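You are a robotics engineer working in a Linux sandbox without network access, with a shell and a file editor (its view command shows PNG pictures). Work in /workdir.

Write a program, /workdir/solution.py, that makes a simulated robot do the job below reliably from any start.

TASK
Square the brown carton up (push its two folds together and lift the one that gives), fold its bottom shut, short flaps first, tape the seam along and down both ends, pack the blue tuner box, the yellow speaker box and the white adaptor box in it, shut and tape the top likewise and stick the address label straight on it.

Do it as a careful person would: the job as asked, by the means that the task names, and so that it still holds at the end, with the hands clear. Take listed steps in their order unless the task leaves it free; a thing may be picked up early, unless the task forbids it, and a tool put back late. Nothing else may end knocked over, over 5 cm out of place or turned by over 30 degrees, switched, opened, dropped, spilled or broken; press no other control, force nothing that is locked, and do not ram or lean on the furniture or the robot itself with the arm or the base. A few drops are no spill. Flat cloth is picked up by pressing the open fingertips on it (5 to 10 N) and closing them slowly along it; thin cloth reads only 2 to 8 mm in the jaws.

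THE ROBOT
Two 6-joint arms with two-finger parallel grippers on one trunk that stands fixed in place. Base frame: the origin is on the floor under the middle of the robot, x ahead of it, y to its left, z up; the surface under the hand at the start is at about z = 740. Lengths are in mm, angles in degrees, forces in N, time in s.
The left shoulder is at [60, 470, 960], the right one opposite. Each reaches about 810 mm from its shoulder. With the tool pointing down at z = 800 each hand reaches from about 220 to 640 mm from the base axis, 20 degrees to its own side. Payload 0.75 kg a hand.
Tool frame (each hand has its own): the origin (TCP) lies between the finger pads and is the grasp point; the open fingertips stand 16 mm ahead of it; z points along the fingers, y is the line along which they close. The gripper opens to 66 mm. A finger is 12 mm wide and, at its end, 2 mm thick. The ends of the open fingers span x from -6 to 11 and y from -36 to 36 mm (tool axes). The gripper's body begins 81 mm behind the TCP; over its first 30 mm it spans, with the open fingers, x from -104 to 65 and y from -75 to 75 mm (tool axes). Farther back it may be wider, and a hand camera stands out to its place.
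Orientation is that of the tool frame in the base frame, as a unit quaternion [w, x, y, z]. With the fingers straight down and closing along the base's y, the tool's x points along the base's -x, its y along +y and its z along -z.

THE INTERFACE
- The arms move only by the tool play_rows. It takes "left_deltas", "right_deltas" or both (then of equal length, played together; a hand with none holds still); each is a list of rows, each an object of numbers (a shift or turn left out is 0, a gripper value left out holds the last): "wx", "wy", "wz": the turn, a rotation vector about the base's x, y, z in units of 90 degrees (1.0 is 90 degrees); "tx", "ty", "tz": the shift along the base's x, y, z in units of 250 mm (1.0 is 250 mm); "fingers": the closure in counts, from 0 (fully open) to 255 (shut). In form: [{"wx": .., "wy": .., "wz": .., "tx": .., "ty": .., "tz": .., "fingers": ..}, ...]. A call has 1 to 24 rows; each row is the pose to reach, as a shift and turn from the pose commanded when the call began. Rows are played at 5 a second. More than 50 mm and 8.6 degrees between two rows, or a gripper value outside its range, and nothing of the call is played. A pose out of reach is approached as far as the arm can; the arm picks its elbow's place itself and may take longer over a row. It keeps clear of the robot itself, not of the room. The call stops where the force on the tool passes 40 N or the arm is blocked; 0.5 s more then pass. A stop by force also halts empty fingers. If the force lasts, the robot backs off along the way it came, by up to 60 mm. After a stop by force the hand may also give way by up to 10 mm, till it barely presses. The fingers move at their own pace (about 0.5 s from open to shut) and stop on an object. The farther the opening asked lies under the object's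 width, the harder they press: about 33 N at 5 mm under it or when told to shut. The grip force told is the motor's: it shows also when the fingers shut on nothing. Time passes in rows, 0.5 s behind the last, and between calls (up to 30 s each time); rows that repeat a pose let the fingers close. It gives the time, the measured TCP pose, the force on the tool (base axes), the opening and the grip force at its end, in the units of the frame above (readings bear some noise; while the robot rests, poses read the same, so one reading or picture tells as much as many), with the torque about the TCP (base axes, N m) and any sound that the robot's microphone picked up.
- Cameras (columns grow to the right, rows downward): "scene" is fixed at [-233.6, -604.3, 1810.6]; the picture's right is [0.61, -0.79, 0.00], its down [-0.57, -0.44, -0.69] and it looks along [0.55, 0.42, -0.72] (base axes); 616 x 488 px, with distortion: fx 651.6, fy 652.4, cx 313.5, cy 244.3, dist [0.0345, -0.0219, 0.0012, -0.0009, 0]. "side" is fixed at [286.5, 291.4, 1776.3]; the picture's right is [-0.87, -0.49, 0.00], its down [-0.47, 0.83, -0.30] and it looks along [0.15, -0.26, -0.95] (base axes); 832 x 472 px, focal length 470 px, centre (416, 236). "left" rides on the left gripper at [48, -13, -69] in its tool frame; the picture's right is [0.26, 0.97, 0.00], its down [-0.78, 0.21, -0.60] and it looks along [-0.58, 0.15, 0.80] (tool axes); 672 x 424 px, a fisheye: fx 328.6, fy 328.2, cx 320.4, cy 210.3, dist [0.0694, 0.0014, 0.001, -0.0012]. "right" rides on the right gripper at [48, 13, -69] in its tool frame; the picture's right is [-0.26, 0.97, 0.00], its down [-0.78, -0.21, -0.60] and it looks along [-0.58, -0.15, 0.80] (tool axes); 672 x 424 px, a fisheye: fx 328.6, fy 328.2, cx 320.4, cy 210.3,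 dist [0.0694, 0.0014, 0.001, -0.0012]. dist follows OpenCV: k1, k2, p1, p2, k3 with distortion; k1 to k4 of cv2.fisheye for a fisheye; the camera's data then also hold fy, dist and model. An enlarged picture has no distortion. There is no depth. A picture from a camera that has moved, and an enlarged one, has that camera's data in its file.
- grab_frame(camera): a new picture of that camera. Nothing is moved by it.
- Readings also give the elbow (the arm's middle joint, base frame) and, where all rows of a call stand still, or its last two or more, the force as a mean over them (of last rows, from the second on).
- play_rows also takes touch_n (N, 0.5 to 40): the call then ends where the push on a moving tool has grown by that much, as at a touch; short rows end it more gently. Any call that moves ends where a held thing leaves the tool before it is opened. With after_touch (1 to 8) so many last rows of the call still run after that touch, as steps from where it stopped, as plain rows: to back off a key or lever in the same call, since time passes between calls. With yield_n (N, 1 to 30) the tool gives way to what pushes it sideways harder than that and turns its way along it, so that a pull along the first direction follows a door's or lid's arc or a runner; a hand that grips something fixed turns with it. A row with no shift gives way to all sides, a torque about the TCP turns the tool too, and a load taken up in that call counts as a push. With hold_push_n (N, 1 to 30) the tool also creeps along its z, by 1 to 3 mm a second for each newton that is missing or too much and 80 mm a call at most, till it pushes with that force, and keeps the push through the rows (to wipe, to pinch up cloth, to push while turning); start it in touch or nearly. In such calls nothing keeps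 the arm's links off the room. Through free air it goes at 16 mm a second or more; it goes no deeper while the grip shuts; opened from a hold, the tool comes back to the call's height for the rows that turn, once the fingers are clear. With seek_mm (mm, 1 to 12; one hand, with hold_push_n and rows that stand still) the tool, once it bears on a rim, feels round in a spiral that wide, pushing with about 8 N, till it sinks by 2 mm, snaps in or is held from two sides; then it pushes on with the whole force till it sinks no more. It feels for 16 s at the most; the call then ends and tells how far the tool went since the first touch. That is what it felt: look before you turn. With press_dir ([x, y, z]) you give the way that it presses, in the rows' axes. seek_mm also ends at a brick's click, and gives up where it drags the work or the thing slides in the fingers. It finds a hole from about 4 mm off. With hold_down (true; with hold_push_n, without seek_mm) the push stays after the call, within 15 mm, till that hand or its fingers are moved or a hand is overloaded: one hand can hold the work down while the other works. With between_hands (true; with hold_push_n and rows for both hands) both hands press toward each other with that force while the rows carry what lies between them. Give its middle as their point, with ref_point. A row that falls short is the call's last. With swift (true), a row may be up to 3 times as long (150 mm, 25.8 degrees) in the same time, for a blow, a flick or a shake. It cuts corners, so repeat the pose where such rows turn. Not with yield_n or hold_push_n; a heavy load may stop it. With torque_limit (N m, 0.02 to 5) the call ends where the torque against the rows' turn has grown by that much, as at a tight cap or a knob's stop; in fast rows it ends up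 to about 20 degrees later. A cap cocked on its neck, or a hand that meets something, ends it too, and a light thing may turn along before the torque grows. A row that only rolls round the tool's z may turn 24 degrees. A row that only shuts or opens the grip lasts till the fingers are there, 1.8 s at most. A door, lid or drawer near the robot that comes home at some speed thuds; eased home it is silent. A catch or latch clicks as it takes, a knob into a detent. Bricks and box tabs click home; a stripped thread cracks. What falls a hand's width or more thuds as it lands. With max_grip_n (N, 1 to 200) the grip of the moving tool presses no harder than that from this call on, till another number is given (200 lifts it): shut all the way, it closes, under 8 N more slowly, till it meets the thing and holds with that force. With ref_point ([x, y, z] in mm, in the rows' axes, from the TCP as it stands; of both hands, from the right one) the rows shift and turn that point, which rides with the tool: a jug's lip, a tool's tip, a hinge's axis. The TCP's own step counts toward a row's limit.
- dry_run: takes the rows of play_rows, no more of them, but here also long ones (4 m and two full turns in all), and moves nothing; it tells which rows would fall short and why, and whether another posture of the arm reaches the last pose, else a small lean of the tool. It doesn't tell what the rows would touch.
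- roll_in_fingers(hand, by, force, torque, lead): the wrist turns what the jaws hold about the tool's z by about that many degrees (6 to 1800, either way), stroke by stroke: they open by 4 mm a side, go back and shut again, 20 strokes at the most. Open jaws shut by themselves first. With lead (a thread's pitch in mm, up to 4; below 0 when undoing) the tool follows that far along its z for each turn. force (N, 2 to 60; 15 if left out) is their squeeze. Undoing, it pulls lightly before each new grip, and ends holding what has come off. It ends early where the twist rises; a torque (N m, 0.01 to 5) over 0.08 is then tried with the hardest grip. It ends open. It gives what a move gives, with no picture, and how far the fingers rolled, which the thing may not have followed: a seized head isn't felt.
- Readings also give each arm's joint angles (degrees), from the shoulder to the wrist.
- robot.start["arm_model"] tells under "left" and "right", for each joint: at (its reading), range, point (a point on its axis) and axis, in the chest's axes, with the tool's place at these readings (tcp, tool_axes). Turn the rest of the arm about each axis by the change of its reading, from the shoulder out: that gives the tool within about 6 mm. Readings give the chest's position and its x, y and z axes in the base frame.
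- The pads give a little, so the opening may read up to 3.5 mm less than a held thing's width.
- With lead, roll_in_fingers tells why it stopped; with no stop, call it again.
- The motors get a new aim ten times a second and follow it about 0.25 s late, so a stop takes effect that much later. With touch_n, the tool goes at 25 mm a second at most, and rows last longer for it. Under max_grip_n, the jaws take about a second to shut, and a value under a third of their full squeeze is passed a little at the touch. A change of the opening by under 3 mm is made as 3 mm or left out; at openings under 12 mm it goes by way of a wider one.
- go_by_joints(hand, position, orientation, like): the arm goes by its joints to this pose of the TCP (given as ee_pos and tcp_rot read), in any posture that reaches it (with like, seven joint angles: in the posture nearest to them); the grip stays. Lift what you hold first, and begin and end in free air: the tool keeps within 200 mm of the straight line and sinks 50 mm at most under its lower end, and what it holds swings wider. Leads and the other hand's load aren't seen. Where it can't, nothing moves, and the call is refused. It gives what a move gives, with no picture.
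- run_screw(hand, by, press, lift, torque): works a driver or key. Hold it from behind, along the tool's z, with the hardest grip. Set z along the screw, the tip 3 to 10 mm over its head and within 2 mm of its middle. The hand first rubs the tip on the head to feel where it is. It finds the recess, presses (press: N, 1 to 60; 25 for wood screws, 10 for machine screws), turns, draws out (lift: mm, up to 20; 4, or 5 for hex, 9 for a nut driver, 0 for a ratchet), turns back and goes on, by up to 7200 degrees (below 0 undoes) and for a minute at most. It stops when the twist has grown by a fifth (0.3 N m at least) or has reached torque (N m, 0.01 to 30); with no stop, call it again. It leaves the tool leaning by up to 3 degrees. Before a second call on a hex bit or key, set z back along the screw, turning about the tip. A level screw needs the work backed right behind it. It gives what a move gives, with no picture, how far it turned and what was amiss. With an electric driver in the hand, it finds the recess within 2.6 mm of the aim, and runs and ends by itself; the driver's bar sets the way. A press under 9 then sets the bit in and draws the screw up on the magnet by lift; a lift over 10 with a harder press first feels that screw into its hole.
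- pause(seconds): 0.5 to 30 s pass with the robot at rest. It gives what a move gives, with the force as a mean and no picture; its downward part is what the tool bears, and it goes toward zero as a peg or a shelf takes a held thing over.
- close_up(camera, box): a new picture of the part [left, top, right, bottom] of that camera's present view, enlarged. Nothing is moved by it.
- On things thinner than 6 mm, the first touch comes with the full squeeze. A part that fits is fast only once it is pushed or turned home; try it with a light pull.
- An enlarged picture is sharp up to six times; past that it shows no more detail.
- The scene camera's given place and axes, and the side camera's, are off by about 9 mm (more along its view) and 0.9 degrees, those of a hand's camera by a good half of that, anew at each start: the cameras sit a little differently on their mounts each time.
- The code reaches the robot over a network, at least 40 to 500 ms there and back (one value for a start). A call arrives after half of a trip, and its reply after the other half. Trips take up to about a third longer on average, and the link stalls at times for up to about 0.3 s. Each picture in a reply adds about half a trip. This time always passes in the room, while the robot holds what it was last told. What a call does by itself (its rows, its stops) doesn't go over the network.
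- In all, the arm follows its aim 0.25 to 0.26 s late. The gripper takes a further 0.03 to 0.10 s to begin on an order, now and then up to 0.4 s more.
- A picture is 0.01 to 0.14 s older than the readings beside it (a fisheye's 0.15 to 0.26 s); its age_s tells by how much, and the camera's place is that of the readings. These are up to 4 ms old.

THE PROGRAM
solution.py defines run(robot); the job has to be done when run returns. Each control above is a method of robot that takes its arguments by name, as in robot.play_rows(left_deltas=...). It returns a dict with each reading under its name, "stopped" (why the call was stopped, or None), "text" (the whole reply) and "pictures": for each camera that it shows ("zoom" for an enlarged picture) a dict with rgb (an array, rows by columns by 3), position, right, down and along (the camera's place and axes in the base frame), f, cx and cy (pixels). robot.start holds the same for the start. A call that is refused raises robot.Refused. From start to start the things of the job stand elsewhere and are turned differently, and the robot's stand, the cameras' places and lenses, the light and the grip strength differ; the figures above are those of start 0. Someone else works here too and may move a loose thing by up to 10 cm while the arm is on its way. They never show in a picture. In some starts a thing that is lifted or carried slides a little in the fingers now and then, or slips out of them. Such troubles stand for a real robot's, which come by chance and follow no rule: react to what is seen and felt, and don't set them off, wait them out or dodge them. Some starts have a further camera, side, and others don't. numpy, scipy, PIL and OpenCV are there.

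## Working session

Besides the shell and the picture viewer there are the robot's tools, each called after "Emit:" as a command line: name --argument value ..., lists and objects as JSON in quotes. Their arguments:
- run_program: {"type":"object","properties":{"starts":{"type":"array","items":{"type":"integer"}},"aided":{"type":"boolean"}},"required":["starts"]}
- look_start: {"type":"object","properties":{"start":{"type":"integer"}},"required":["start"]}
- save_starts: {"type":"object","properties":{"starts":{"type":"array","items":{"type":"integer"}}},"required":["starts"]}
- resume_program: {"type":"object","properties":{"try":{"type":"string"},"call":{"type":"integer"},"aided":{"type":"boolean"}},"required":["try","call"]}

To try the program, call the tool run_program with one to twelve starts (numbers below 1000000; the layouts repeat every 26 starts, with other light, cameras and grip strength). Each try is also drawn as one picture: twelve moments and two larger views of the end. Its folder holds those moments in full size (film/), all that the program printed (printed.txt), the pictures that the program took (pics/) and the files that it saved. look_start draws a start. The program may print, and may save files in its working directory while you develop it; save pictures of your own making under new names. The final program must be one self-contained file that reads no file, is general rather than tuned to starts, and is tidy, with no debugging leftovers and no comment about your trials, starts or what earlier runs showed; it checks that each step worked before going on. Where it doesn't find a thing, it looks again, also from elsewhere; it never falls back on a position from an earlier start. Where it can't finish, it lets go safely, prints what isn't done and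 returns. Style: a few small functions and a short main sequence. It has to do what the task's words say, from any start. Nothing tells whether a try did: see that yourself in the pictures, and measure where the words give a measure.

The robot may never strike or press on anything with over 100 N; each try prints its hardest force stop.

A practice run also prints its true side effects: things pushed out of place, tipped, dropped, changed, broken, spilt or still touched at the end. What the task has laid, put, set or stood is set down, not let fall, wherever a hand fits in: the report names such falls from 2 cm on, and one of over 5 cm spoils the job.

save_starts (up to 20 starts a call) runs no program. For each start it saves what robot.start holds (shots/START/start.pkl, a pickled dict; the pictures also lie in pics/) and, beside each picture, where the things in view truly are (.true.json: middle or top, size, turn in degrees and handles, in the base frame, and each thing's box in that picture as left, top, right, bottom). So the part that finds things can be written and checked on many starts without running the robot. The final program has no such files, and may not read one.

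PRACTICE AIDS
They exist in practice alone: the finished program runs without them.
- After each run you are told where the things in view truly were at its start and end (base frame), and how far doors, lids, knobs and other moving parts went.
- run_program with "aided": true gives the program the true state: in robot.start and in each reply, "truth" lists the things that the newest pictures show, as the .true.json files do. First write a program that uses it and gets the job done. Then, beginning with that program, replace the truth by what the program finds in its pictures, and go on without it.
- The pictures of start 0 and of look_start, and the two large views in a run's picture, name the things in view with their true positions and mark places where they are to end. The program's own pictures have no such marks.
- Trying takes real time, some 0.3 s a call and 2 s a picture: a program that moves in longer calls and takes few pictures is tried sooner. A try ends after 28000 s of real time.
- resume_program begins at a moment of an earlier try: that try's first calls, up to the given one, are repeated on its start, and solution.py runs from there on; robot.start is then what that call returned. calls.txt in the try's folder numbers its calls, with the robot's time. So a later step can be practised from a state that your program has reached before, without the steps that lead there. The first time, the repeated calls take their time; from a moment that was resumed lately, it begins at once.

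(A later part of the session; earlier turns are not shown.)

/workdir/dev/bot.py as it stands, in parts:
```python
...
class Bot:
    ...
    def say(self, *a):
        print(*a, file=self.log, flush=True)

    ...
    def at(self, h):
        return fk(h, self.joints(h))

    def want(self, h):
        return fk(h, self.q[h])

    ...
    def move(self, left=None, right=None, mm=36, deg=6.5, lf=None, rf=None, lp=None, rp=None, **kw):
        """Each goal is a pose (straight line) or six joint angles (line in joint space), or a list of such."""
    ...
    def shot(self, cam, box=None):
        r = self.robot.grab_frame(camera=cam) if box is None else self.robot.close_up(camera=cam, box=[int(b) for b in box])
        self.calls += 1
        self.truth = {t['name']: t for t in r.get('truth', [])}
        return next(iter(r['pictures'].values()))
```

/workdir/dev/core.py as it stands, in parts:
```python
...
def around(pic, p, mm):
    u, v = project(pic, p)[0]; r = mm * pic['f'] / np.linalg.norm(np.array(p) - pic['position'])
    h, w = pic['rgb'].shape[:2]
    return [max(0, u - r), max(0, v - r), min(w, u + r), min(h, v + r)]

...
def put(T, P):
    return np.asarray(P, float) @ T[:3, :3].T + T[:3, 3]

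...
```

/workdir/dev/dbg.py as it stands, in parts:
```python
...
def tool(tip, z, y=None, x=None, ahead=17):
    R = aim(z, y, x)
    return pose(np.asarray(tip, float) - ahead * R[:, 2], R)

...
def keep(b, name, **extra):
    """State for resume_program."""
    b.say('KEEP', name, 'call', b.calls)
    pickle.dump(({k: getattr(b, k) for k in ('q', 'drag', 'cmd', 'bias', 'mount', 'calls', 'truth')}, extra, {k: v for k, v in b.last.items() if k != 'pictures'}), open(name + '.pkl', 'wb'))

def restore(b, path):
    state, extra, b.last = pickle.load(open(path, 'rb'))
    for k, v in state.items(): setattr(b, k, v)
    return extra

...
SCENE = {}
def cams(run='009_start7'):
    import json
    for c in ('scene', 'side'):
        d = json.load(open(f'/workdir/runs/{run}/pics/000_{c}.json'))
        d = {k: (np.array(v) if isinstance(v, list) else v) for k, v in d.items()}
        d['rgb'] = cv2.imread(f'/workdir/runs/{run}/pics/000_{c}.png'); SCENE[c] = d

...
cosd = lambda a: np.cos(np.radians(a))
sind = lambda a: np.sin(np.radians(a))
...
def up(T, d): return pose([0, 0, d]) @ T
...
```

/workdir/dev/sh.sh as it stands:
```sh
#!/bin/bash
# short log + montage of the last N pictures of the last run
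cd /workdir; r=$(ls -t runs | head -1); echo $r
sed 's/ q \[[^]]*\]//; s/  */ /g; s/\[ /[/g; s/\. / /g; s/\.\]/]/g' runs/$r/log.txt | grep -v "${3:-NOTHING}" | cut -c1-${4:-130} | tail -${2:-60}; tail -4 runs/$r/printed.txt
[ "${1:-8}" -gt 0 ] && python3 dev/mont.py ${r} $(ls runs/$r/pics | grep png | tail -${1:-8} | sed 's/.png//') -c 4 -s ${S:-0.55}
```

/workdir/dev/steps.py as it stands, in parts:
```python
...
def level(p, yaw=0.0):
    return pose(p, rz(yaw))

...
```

```bash
cd /workdir/dev; sed 's/  */ /g; s/\. / /g' ../runs/049_start7/log.txt | cut -c1-200 | grep -v '#43[3-9]\|BOX'; python3 mont.py last $(ls ../runs/049_start7/pics | grep png | sed 's/.png//' | tail -4 | tr '\n' ' ') -c 2 -s 1
```

```text
 #425 t=922 l [ 364 471 1097.] err [0 0.7 1.4] [ 0.2 -0.3 0 ] F [-7 2 -6.] gap 65.7 q [ -0 -20 105 -0 80 -0.] t6 -0.01 
 #426 t=924 r [ 451 -400 1311.] err [ 7.2 2.1 -7.2] [0 1.2 0.3] F [ 9 3 -1.] gap 21.8 q [ 10 -29 120 -1 -20 1.] t6 0.12 
 GUN [470.0, -416.0, 1245.0] yaw 16.0 tilt 102 in tool [ 67.4 -19.2 -5.8] [-26.3 -2.9 4.5] droop -6.3 twist -0.5
 #428 t=927 r [ 481 -395 1157.] err [ 0.6 1 -5.1] [ 0.1 0.7 -0 ] F [ -8 -1 -11.] gap 21.8 q [ 10 -20 110 0 30 0.] t6 0.05 
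 GUN [469.0, -415.0, 1091.0] yaw -172.0 tilt 77 in tool [ 64.5 -18 21.1] [-24.5 -1 -7.1] droop 17.6 twist -0.0
 TRUE too few b:- - - - t:- - - -
 #431 t=934 r [ 466 -479 1041.] err [ 0.2 0.8 -4.6] [0 0.5 0 ] F [-12 -0 -9.] gap 21.7 q [ -1 4 90 -0 79 -148.] t6 0.01 
 #432 t=936 r [ 456 -493 1031.] err [ 0.5 0.1 -4.5] [-0 0.4 -0.2] F [-12 -0 -9.] gap 21.7 q [ -3 8 86 -0 87 -172.] t6 0.03 
KEEP laid call 437
 #440 t=956 r [ 526 -198 946.] err [-0.2 3.5 -2.6] [0.2 0.2 0.3] F [-1 -0 -5.] gap 50.8 q [ 23 36 61 21 80 -97.] t6 -0.02 
 #441 t=962 r [ 465 -364 913.] err [ 1 0.9 -1.8] [ 0 0.1 -0.6] F [ 7 6 -4.] gap 26.8 q [ 34 9 128 -83 45 -123.] t6 0.04 
 #442 t=964 r [ 409 -343 890.] err [ 0.8 1.4 -2.9] [-0.1 -0.1 -0.5] F [ 7 6 -5.] gap 26.8 q [ 37 3 145 -110 36 -128.] t6 0.05 
 #443 t=965 r [ 408 -342 836.] err [-0.7 3 3.5] [ 0.5 -0.4 0.7] F [1 2 4.] gap 26.8 q [ 37 15 146 -127 43 -107.] t6 0.02 
{'name': 'address label', 'centre': [513.0, -354.0, 823.0], 'size': [76.0, 114.0, 0.0], 'yaw': -95.0, 'tilt': 0, 'foot_top_z': [822.0, 824.0]}
KEEP near call 445
/workdir/runs/049_start7 4 (1664, 1344)
```

View /tmp/m.png

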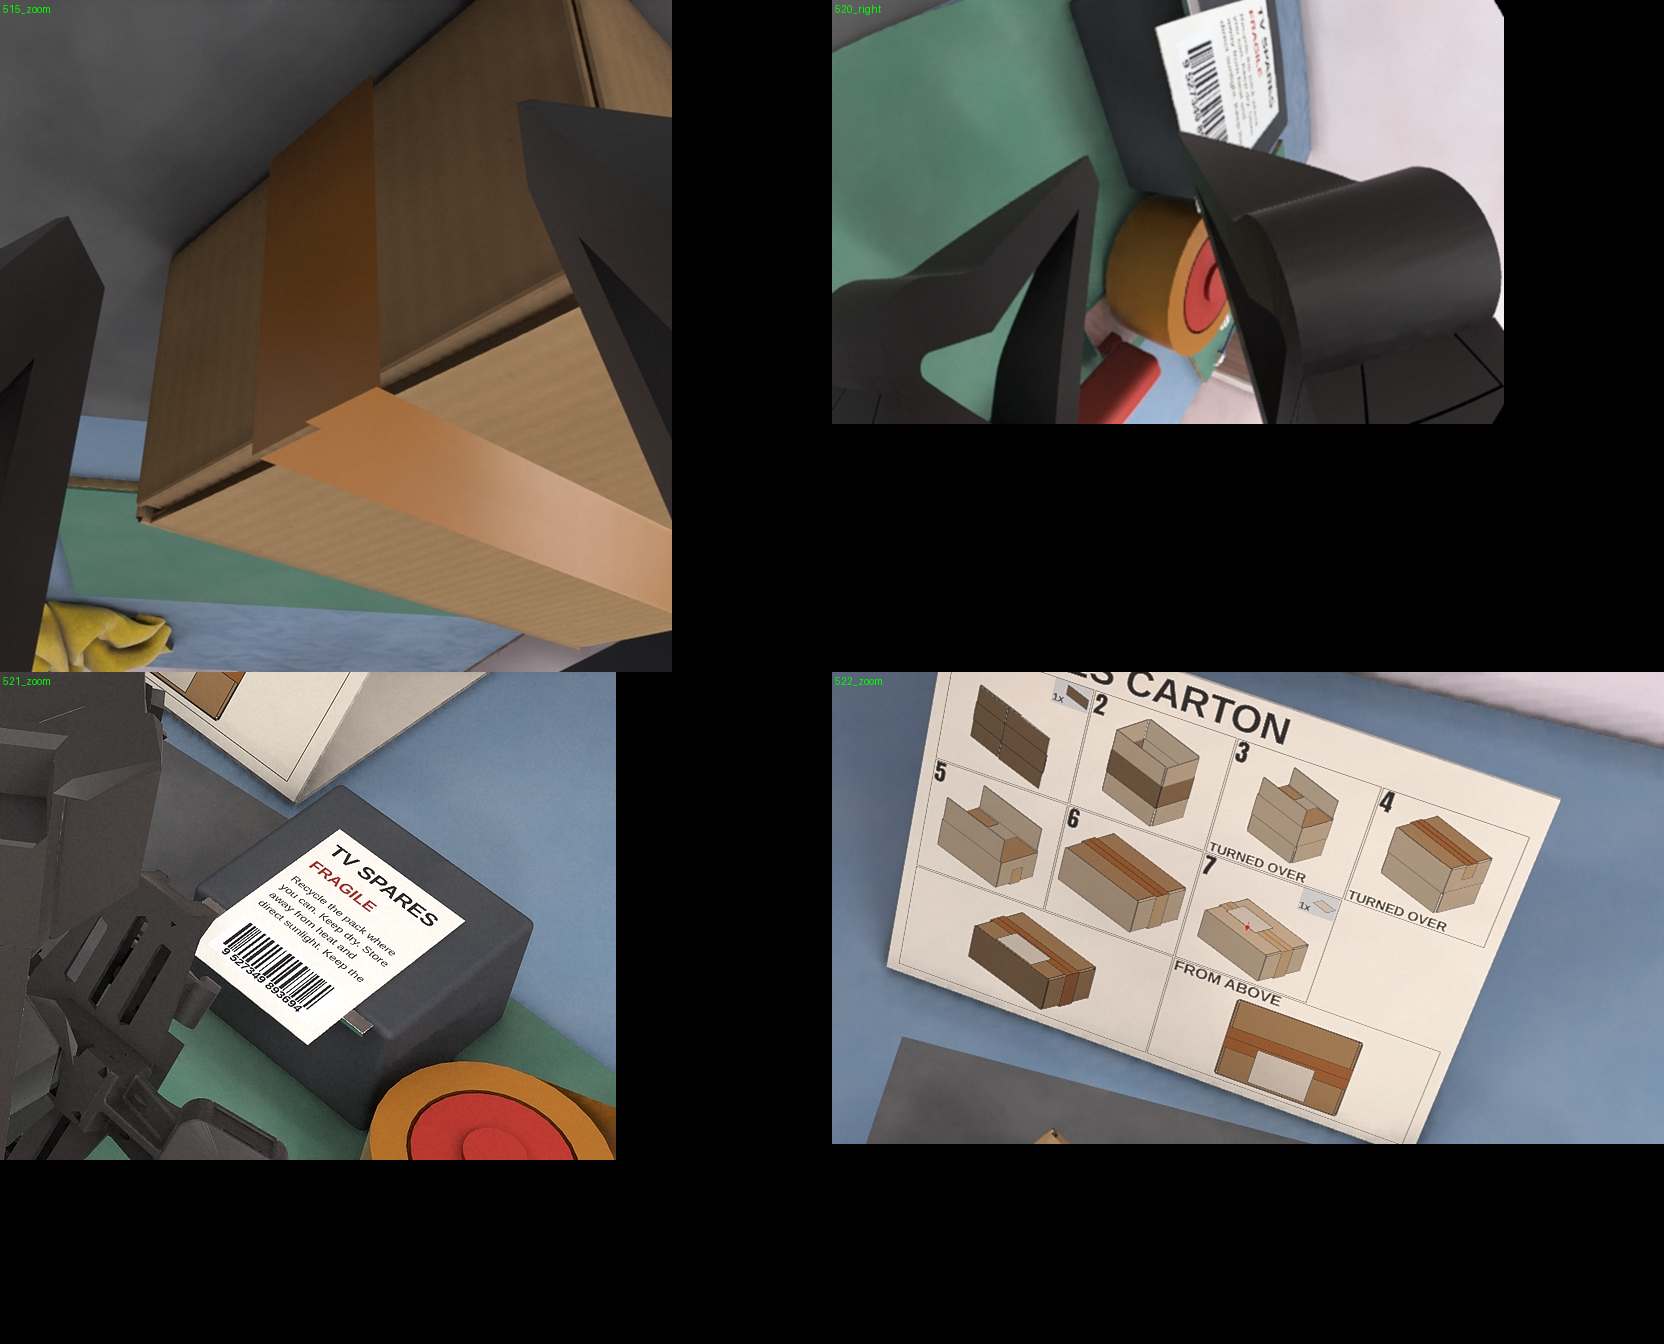

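```bash
cd /workdir/dev
cat > e32.py <<'E'
def run(robot):
    b = Bot(robot); W = restore(b, '/workdir/runs/049_start7/near.pkl')['W']; cams()
    L = level([513, -354, 823], -5); T = lambda d, p=35: tool(put(L, [-57 + 16 - d, 0, 0]), L[:3, 0] * cosd(p) - Z * sind(p), y=Z)
    def see(mm=130):
        b.shot('scene', around(SCENE['scene'], put(b.want('right'), [0, 0, 50]), mm)); t = b.truth.get('address label')
        if t: b.say('   LABEL', {k: v for k, v in t.items() if k not in ('name', 'size')}, 'in tool', put(np.linalg.inv(b.at('right')), t['centre']))
    b.move(right=T(20), mm=10, free=1); b.move(right=T(0), mm=6)
    b.move(right=[T(0)] * 3, rf=255); see()
    b.move(right=up(T(5), 20), mm=5); see()
    b.move(right=up(T(10), 55), mm=8); see()
    b.move(right=up(T(10), 120), mm=10); see(); b.shot('right')
    b.move(right=up(T(10, 15), 120), mm=10); see()
    keep(b, 'label', W=W)
E
./mk.sh core.py arm.py see.py bot.py steps.py dbg.py f1.py f2.py e32.py; python3 fake.py 2>&1 | grep '#\|Err\|ik' | sed 's/  */ /g; s/\. / /g' | cut -c1-150
```

```text
 #446 n=4 r q [ 32 18 141 -129 40 -110.] low 71 tip 70 feeder 22 | 701
 #447 n=4 r q [ 30 19 138 -130 38 -111.] low 71 tip 70 feeder 10 | 702
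 #448 n=3 r q [ 30 19 138 -130 38 -111.] low 71 tip 71 feeder 6 | 702
 #450 n=5 r q [ 30 14 139 -126 36 -116.] low 75 tip 75 feeder 9 | 698
 #452 n=5 r q [ 31 7 139 -115 32 -128.] low 98 tip 98 feeder 28 | 688
 #454 n=7 r q [ 31 -4 135 -90 29 -157.] low 135 tip 135 feeder 64 | 677
 #457 n=4 r q [ 36 4 144 -128 53 -115.] low 152 tip 152 feeder 118 | 687
```

Emit:
resume_program --try "049_start7" --call 445 --aided true

```text
start 7: the program ran to its end; ended at 983 s after 13 calls; force stops 0; side effects: spares label is still touched; picture: runs/050_start7/film.png
truly, at the start (base frame, mm): brown carton middle [391.0, 70.0, 742.0], turned -90.0 degrees; blue tuner box middle [547.0, 318.0, 768.0], turned -86.0 degrees; brown carton inside top [346.0, 70.0, 829.0], turned -90.0 degrees; yellow speaker box middle [452.0, 317.0, 766.0], turned -89.0 degrees; white adaptor box middle [352.0, 316.0, 772.0], turned -92.0 degrees; address label middle [513.0, -354.0, 823.0], turned -95.0 degrees; brown carton back wall middle [391.0, -100.0, 752.0], turned to 178.0 degrees (shut 90.0, open 0.0); brown carton back bottom flap middle [298.0, -100.0, 752.0], turned to 0.1 degrees (shut 90.0, open 0.0); brown carton right wall middle [392.0, -135.0, 745.0], turned to 2.0 degrees (shut 90.0, open 0.0); brown carton right bottom flap middle [302.0, -136.0, 745.0], turned to -0.1 degrees (shut 90.0, open 0.0); brown carton back top flap middle [485.0, -99.0, 752.0], turned to 0.1 degrees (shut 90.0, open 0.0); order board middle [442.0, 317.0, 744.0], turned -89.0 degrees; brown carton right top flap middle [482.0, -135.0, 745.0], turned to -0.1 degrees (shut 90.0, open 0.0); brown carton front bottom flap middle [297.0, 69.0, 742.0], turned to -0.0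 degrees (shut 90.0, open 0.0); brown carton left wall middle [390.0, 105.0, 749.0], turned to 2.0 degrees (shut 90.0, open 0.0); brown carton left bottom flap middle [300.0, 105.0, 749.0], turned to 0.1 degrees (shut 90.0, open 0.0)
truly, at the end (base frame, mm): brown carton middle [448.0, 53.0, 792.0], turned -32.0 degrees; address label middle [502.0, -354.0, 924.0], turned -95.0 degrees; label feeder middle [543.0, -356.0, 785.0], turned -95.0 degrees; packing board middle [439.0, -403.0, 744.0], turned -95.0 degrees; red tape gun middle [438.0, -478.0, 777.0], turned -10.0 degrees; brown carton right top flap middle [470.0, -65.0, 838.0], turned to 91.1 degrees (shut 90.0, open 0.0); brown carton back wall middle [360.0, -97.0, 792.0], turned to 91.8 degrees (shut 90.0, open 0.0); brown carton right wall middle [508.0, -87.0, 792.0], turned to 88.2 degrees (shut 90.0, open 0.0); brown carton back top flap middle [383.0, -60.0, 843.0], turned to 90.2 degrees (shut 90.0, open 0.0); white lead plug middle [545.0, -596.0, 752.0], turned -87.0 degrees; white lead middle [639.0, -594.0, 751.0]; grey lead plug middle [533.0, -656.0, 752.0], turned -148.0 degrees; brown carton front top flap middle [425.0, 16.0, 843.0], turned to 90.3 degrees (shut 90.0, open 0.0); order board middle [442.0, 317.0, 744.0], turned -89.0 degrees; brown carton left top flap middle [338.0, 21.0, 839.0], turned to 90.0 degrees (shut 90.0, open 0.0); grey lead middle [640.0, -654.0, 751.0]
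truly, parts that move: brown carton back wall turns from 90 (shut) to 0 (open) degrees: 178 at the start, 91.8 to 178 on the way, 91.8 at the end; brown carton back bottom flap turns from 90 (shut) to 0 (open) degrees: 0.1 at the start, 0.1 to 0.1 on the way, 0.1 at the end; brown carton right wall turns from 90 (shut) to 0 (open) degrees: 2 at the start, 2 to 88.2 on the way, 88.2 at the end; brown carton right bottom flap turns from 90 (shut) to 0 (open) degrees: -0.1 at the start, -0.1 to -0.1 on the way, -0.1 at the end; brown carton back top flap turns from 90 (shut) to 0 (open) degrees: 0.1 at the start, 0.1 to 90.2 on the way, 90.2 at the end; brown carton right top flap turns from 90 (shut) to 0 (open) degrees: -0.1 at the start, -0.1 to 91.1 on the way, 91.1 at the end; brown carton front bottom flap turns from 90 (shut) to 0 (open) degrees: -0 at the start, -0 to 90 on the way, 90 at the end; brown carton left wall turns from 90 (shut) to 0 (open) degrees: 2 at the start, 2 to 88.2 on the way, 88.2 at the end
```

```bash
cd /workdir/dev; S=0.6 ./sh.sh 6 30; wc -l *.py | tail -60
```

```text
050_start7
 #446 t=968 r [438 -350 832] err [-0.3 -2.9 -1.2] [-0.2 0 -0.4] F [-7 -3 5] gap 26.8 t6 0.09 
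 #447 t=970 r [457 -349 834] err [-0.8 0 1.6] [-0 0.3 -0 ] F [-6 -3 5] gap 26.8 t6 0.03 
 #448 t=972 r [460 -349 839] err [1.4 0.5 6.1] [0.3 -0.7 -0.3] F [-17 -4 17] gap 2.0 t6 0.14 
 LABEL {'centre': [519.0, -354.0, 830.0], 'yaw': -95.0, 'tilt': 0, 'foot_top_z': [823.0, 838.0]} in tool [0.1 26.3 54.2]
 #450 t=974 r [453 -348 851] err [0.1 0.4 -1.8] [-0.2 0.5 -0 ] F [7 4 -8] gap 0.1 t6 -0.01 
 LABEL {'centre': [511.0, -354.0, 837.0], 'yaw': -95.0, 'tilt': 8, 'foot_top_z': [823.0, 851.0]} in tool [-0.5 22.2 55.2]
 #452 t=977 r [449 -349 886] err [0.8 -0.6 -2.2] [-0.2 0.6 0.1] F [5 2 -5] gap 0.1 t6 -0.03 
 LABEL {'centre': [501.0, -354.0, 854.0], 'yaw': -95.0, 'tilt': 33, 'foot_top_z': [823.0, 885.0]} in tool [-0.5 4.7 60.8]
 #454 t=980 r [448 -348 950] err [-0.6 0.3 -3 ] [-0.4 0.3 0.2] F [1 0 -7] gap 0.1 t6 -0.03 
 LABEL {'centre': [493.0, -353.0, 909.0], 'yaw': -94.0, 'tilt': 48, 'foot_top_z': [868.0, 949.0]} in tool [-0.9 -6.9 60.7]
 #457 t=982 r [446 -347 949] err [0.4 0.8 1.6] [0.3 0.3 -0.1] F [1 1 6] gap 0.1 t6 0.01 
 LABEL {'centre': [502.0, -354.0, 924.0], 'yaw': -95.0, 'tilt': 30, 'foot_top_z': [898.0, 949.0]} in tool [-1.8 -9.2 60.7]
KEEP label call 458
/workdir/runs/050_start7 6 (1612, 584)
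    79 arm.py
   138 bot.py
    33 cal1.py
    75 core.py
   141 dbg.py
    45 design.py
    32 e1.py
    16 e10.py
    25 e11.py
    18 e12.py
    32 e13.py
    18 e14.py
    37 e15.py
    37 e16.py
    33 e17.py
    18 e18.py
    21 e19.py
    22 e2.py
    23 e20.py
    23 e21.py
     8 e22.py
    45 e23.py
     9 e24.py
    12 e25.py
    74 e26.py
    16 e27.py
    20 e28.py
    23 e29.py
    20 e3.py
    40 e30.py
    21 e31.py
    13 e32.py
    25 e4.py
    21 e5.py
    13 e6.py
    24 e7.py
    17 e8.py
    17 e9.py
    29 f1.py
    54 f2.py
    45 fake.py
    21 fit1.py
    37 fit2.py
    17 kin.py
    21 mont.py
    45 pnp.py
   145 see.py
    48 steps.py
    13 t1.py
    12 v1.py
  1771 total
```

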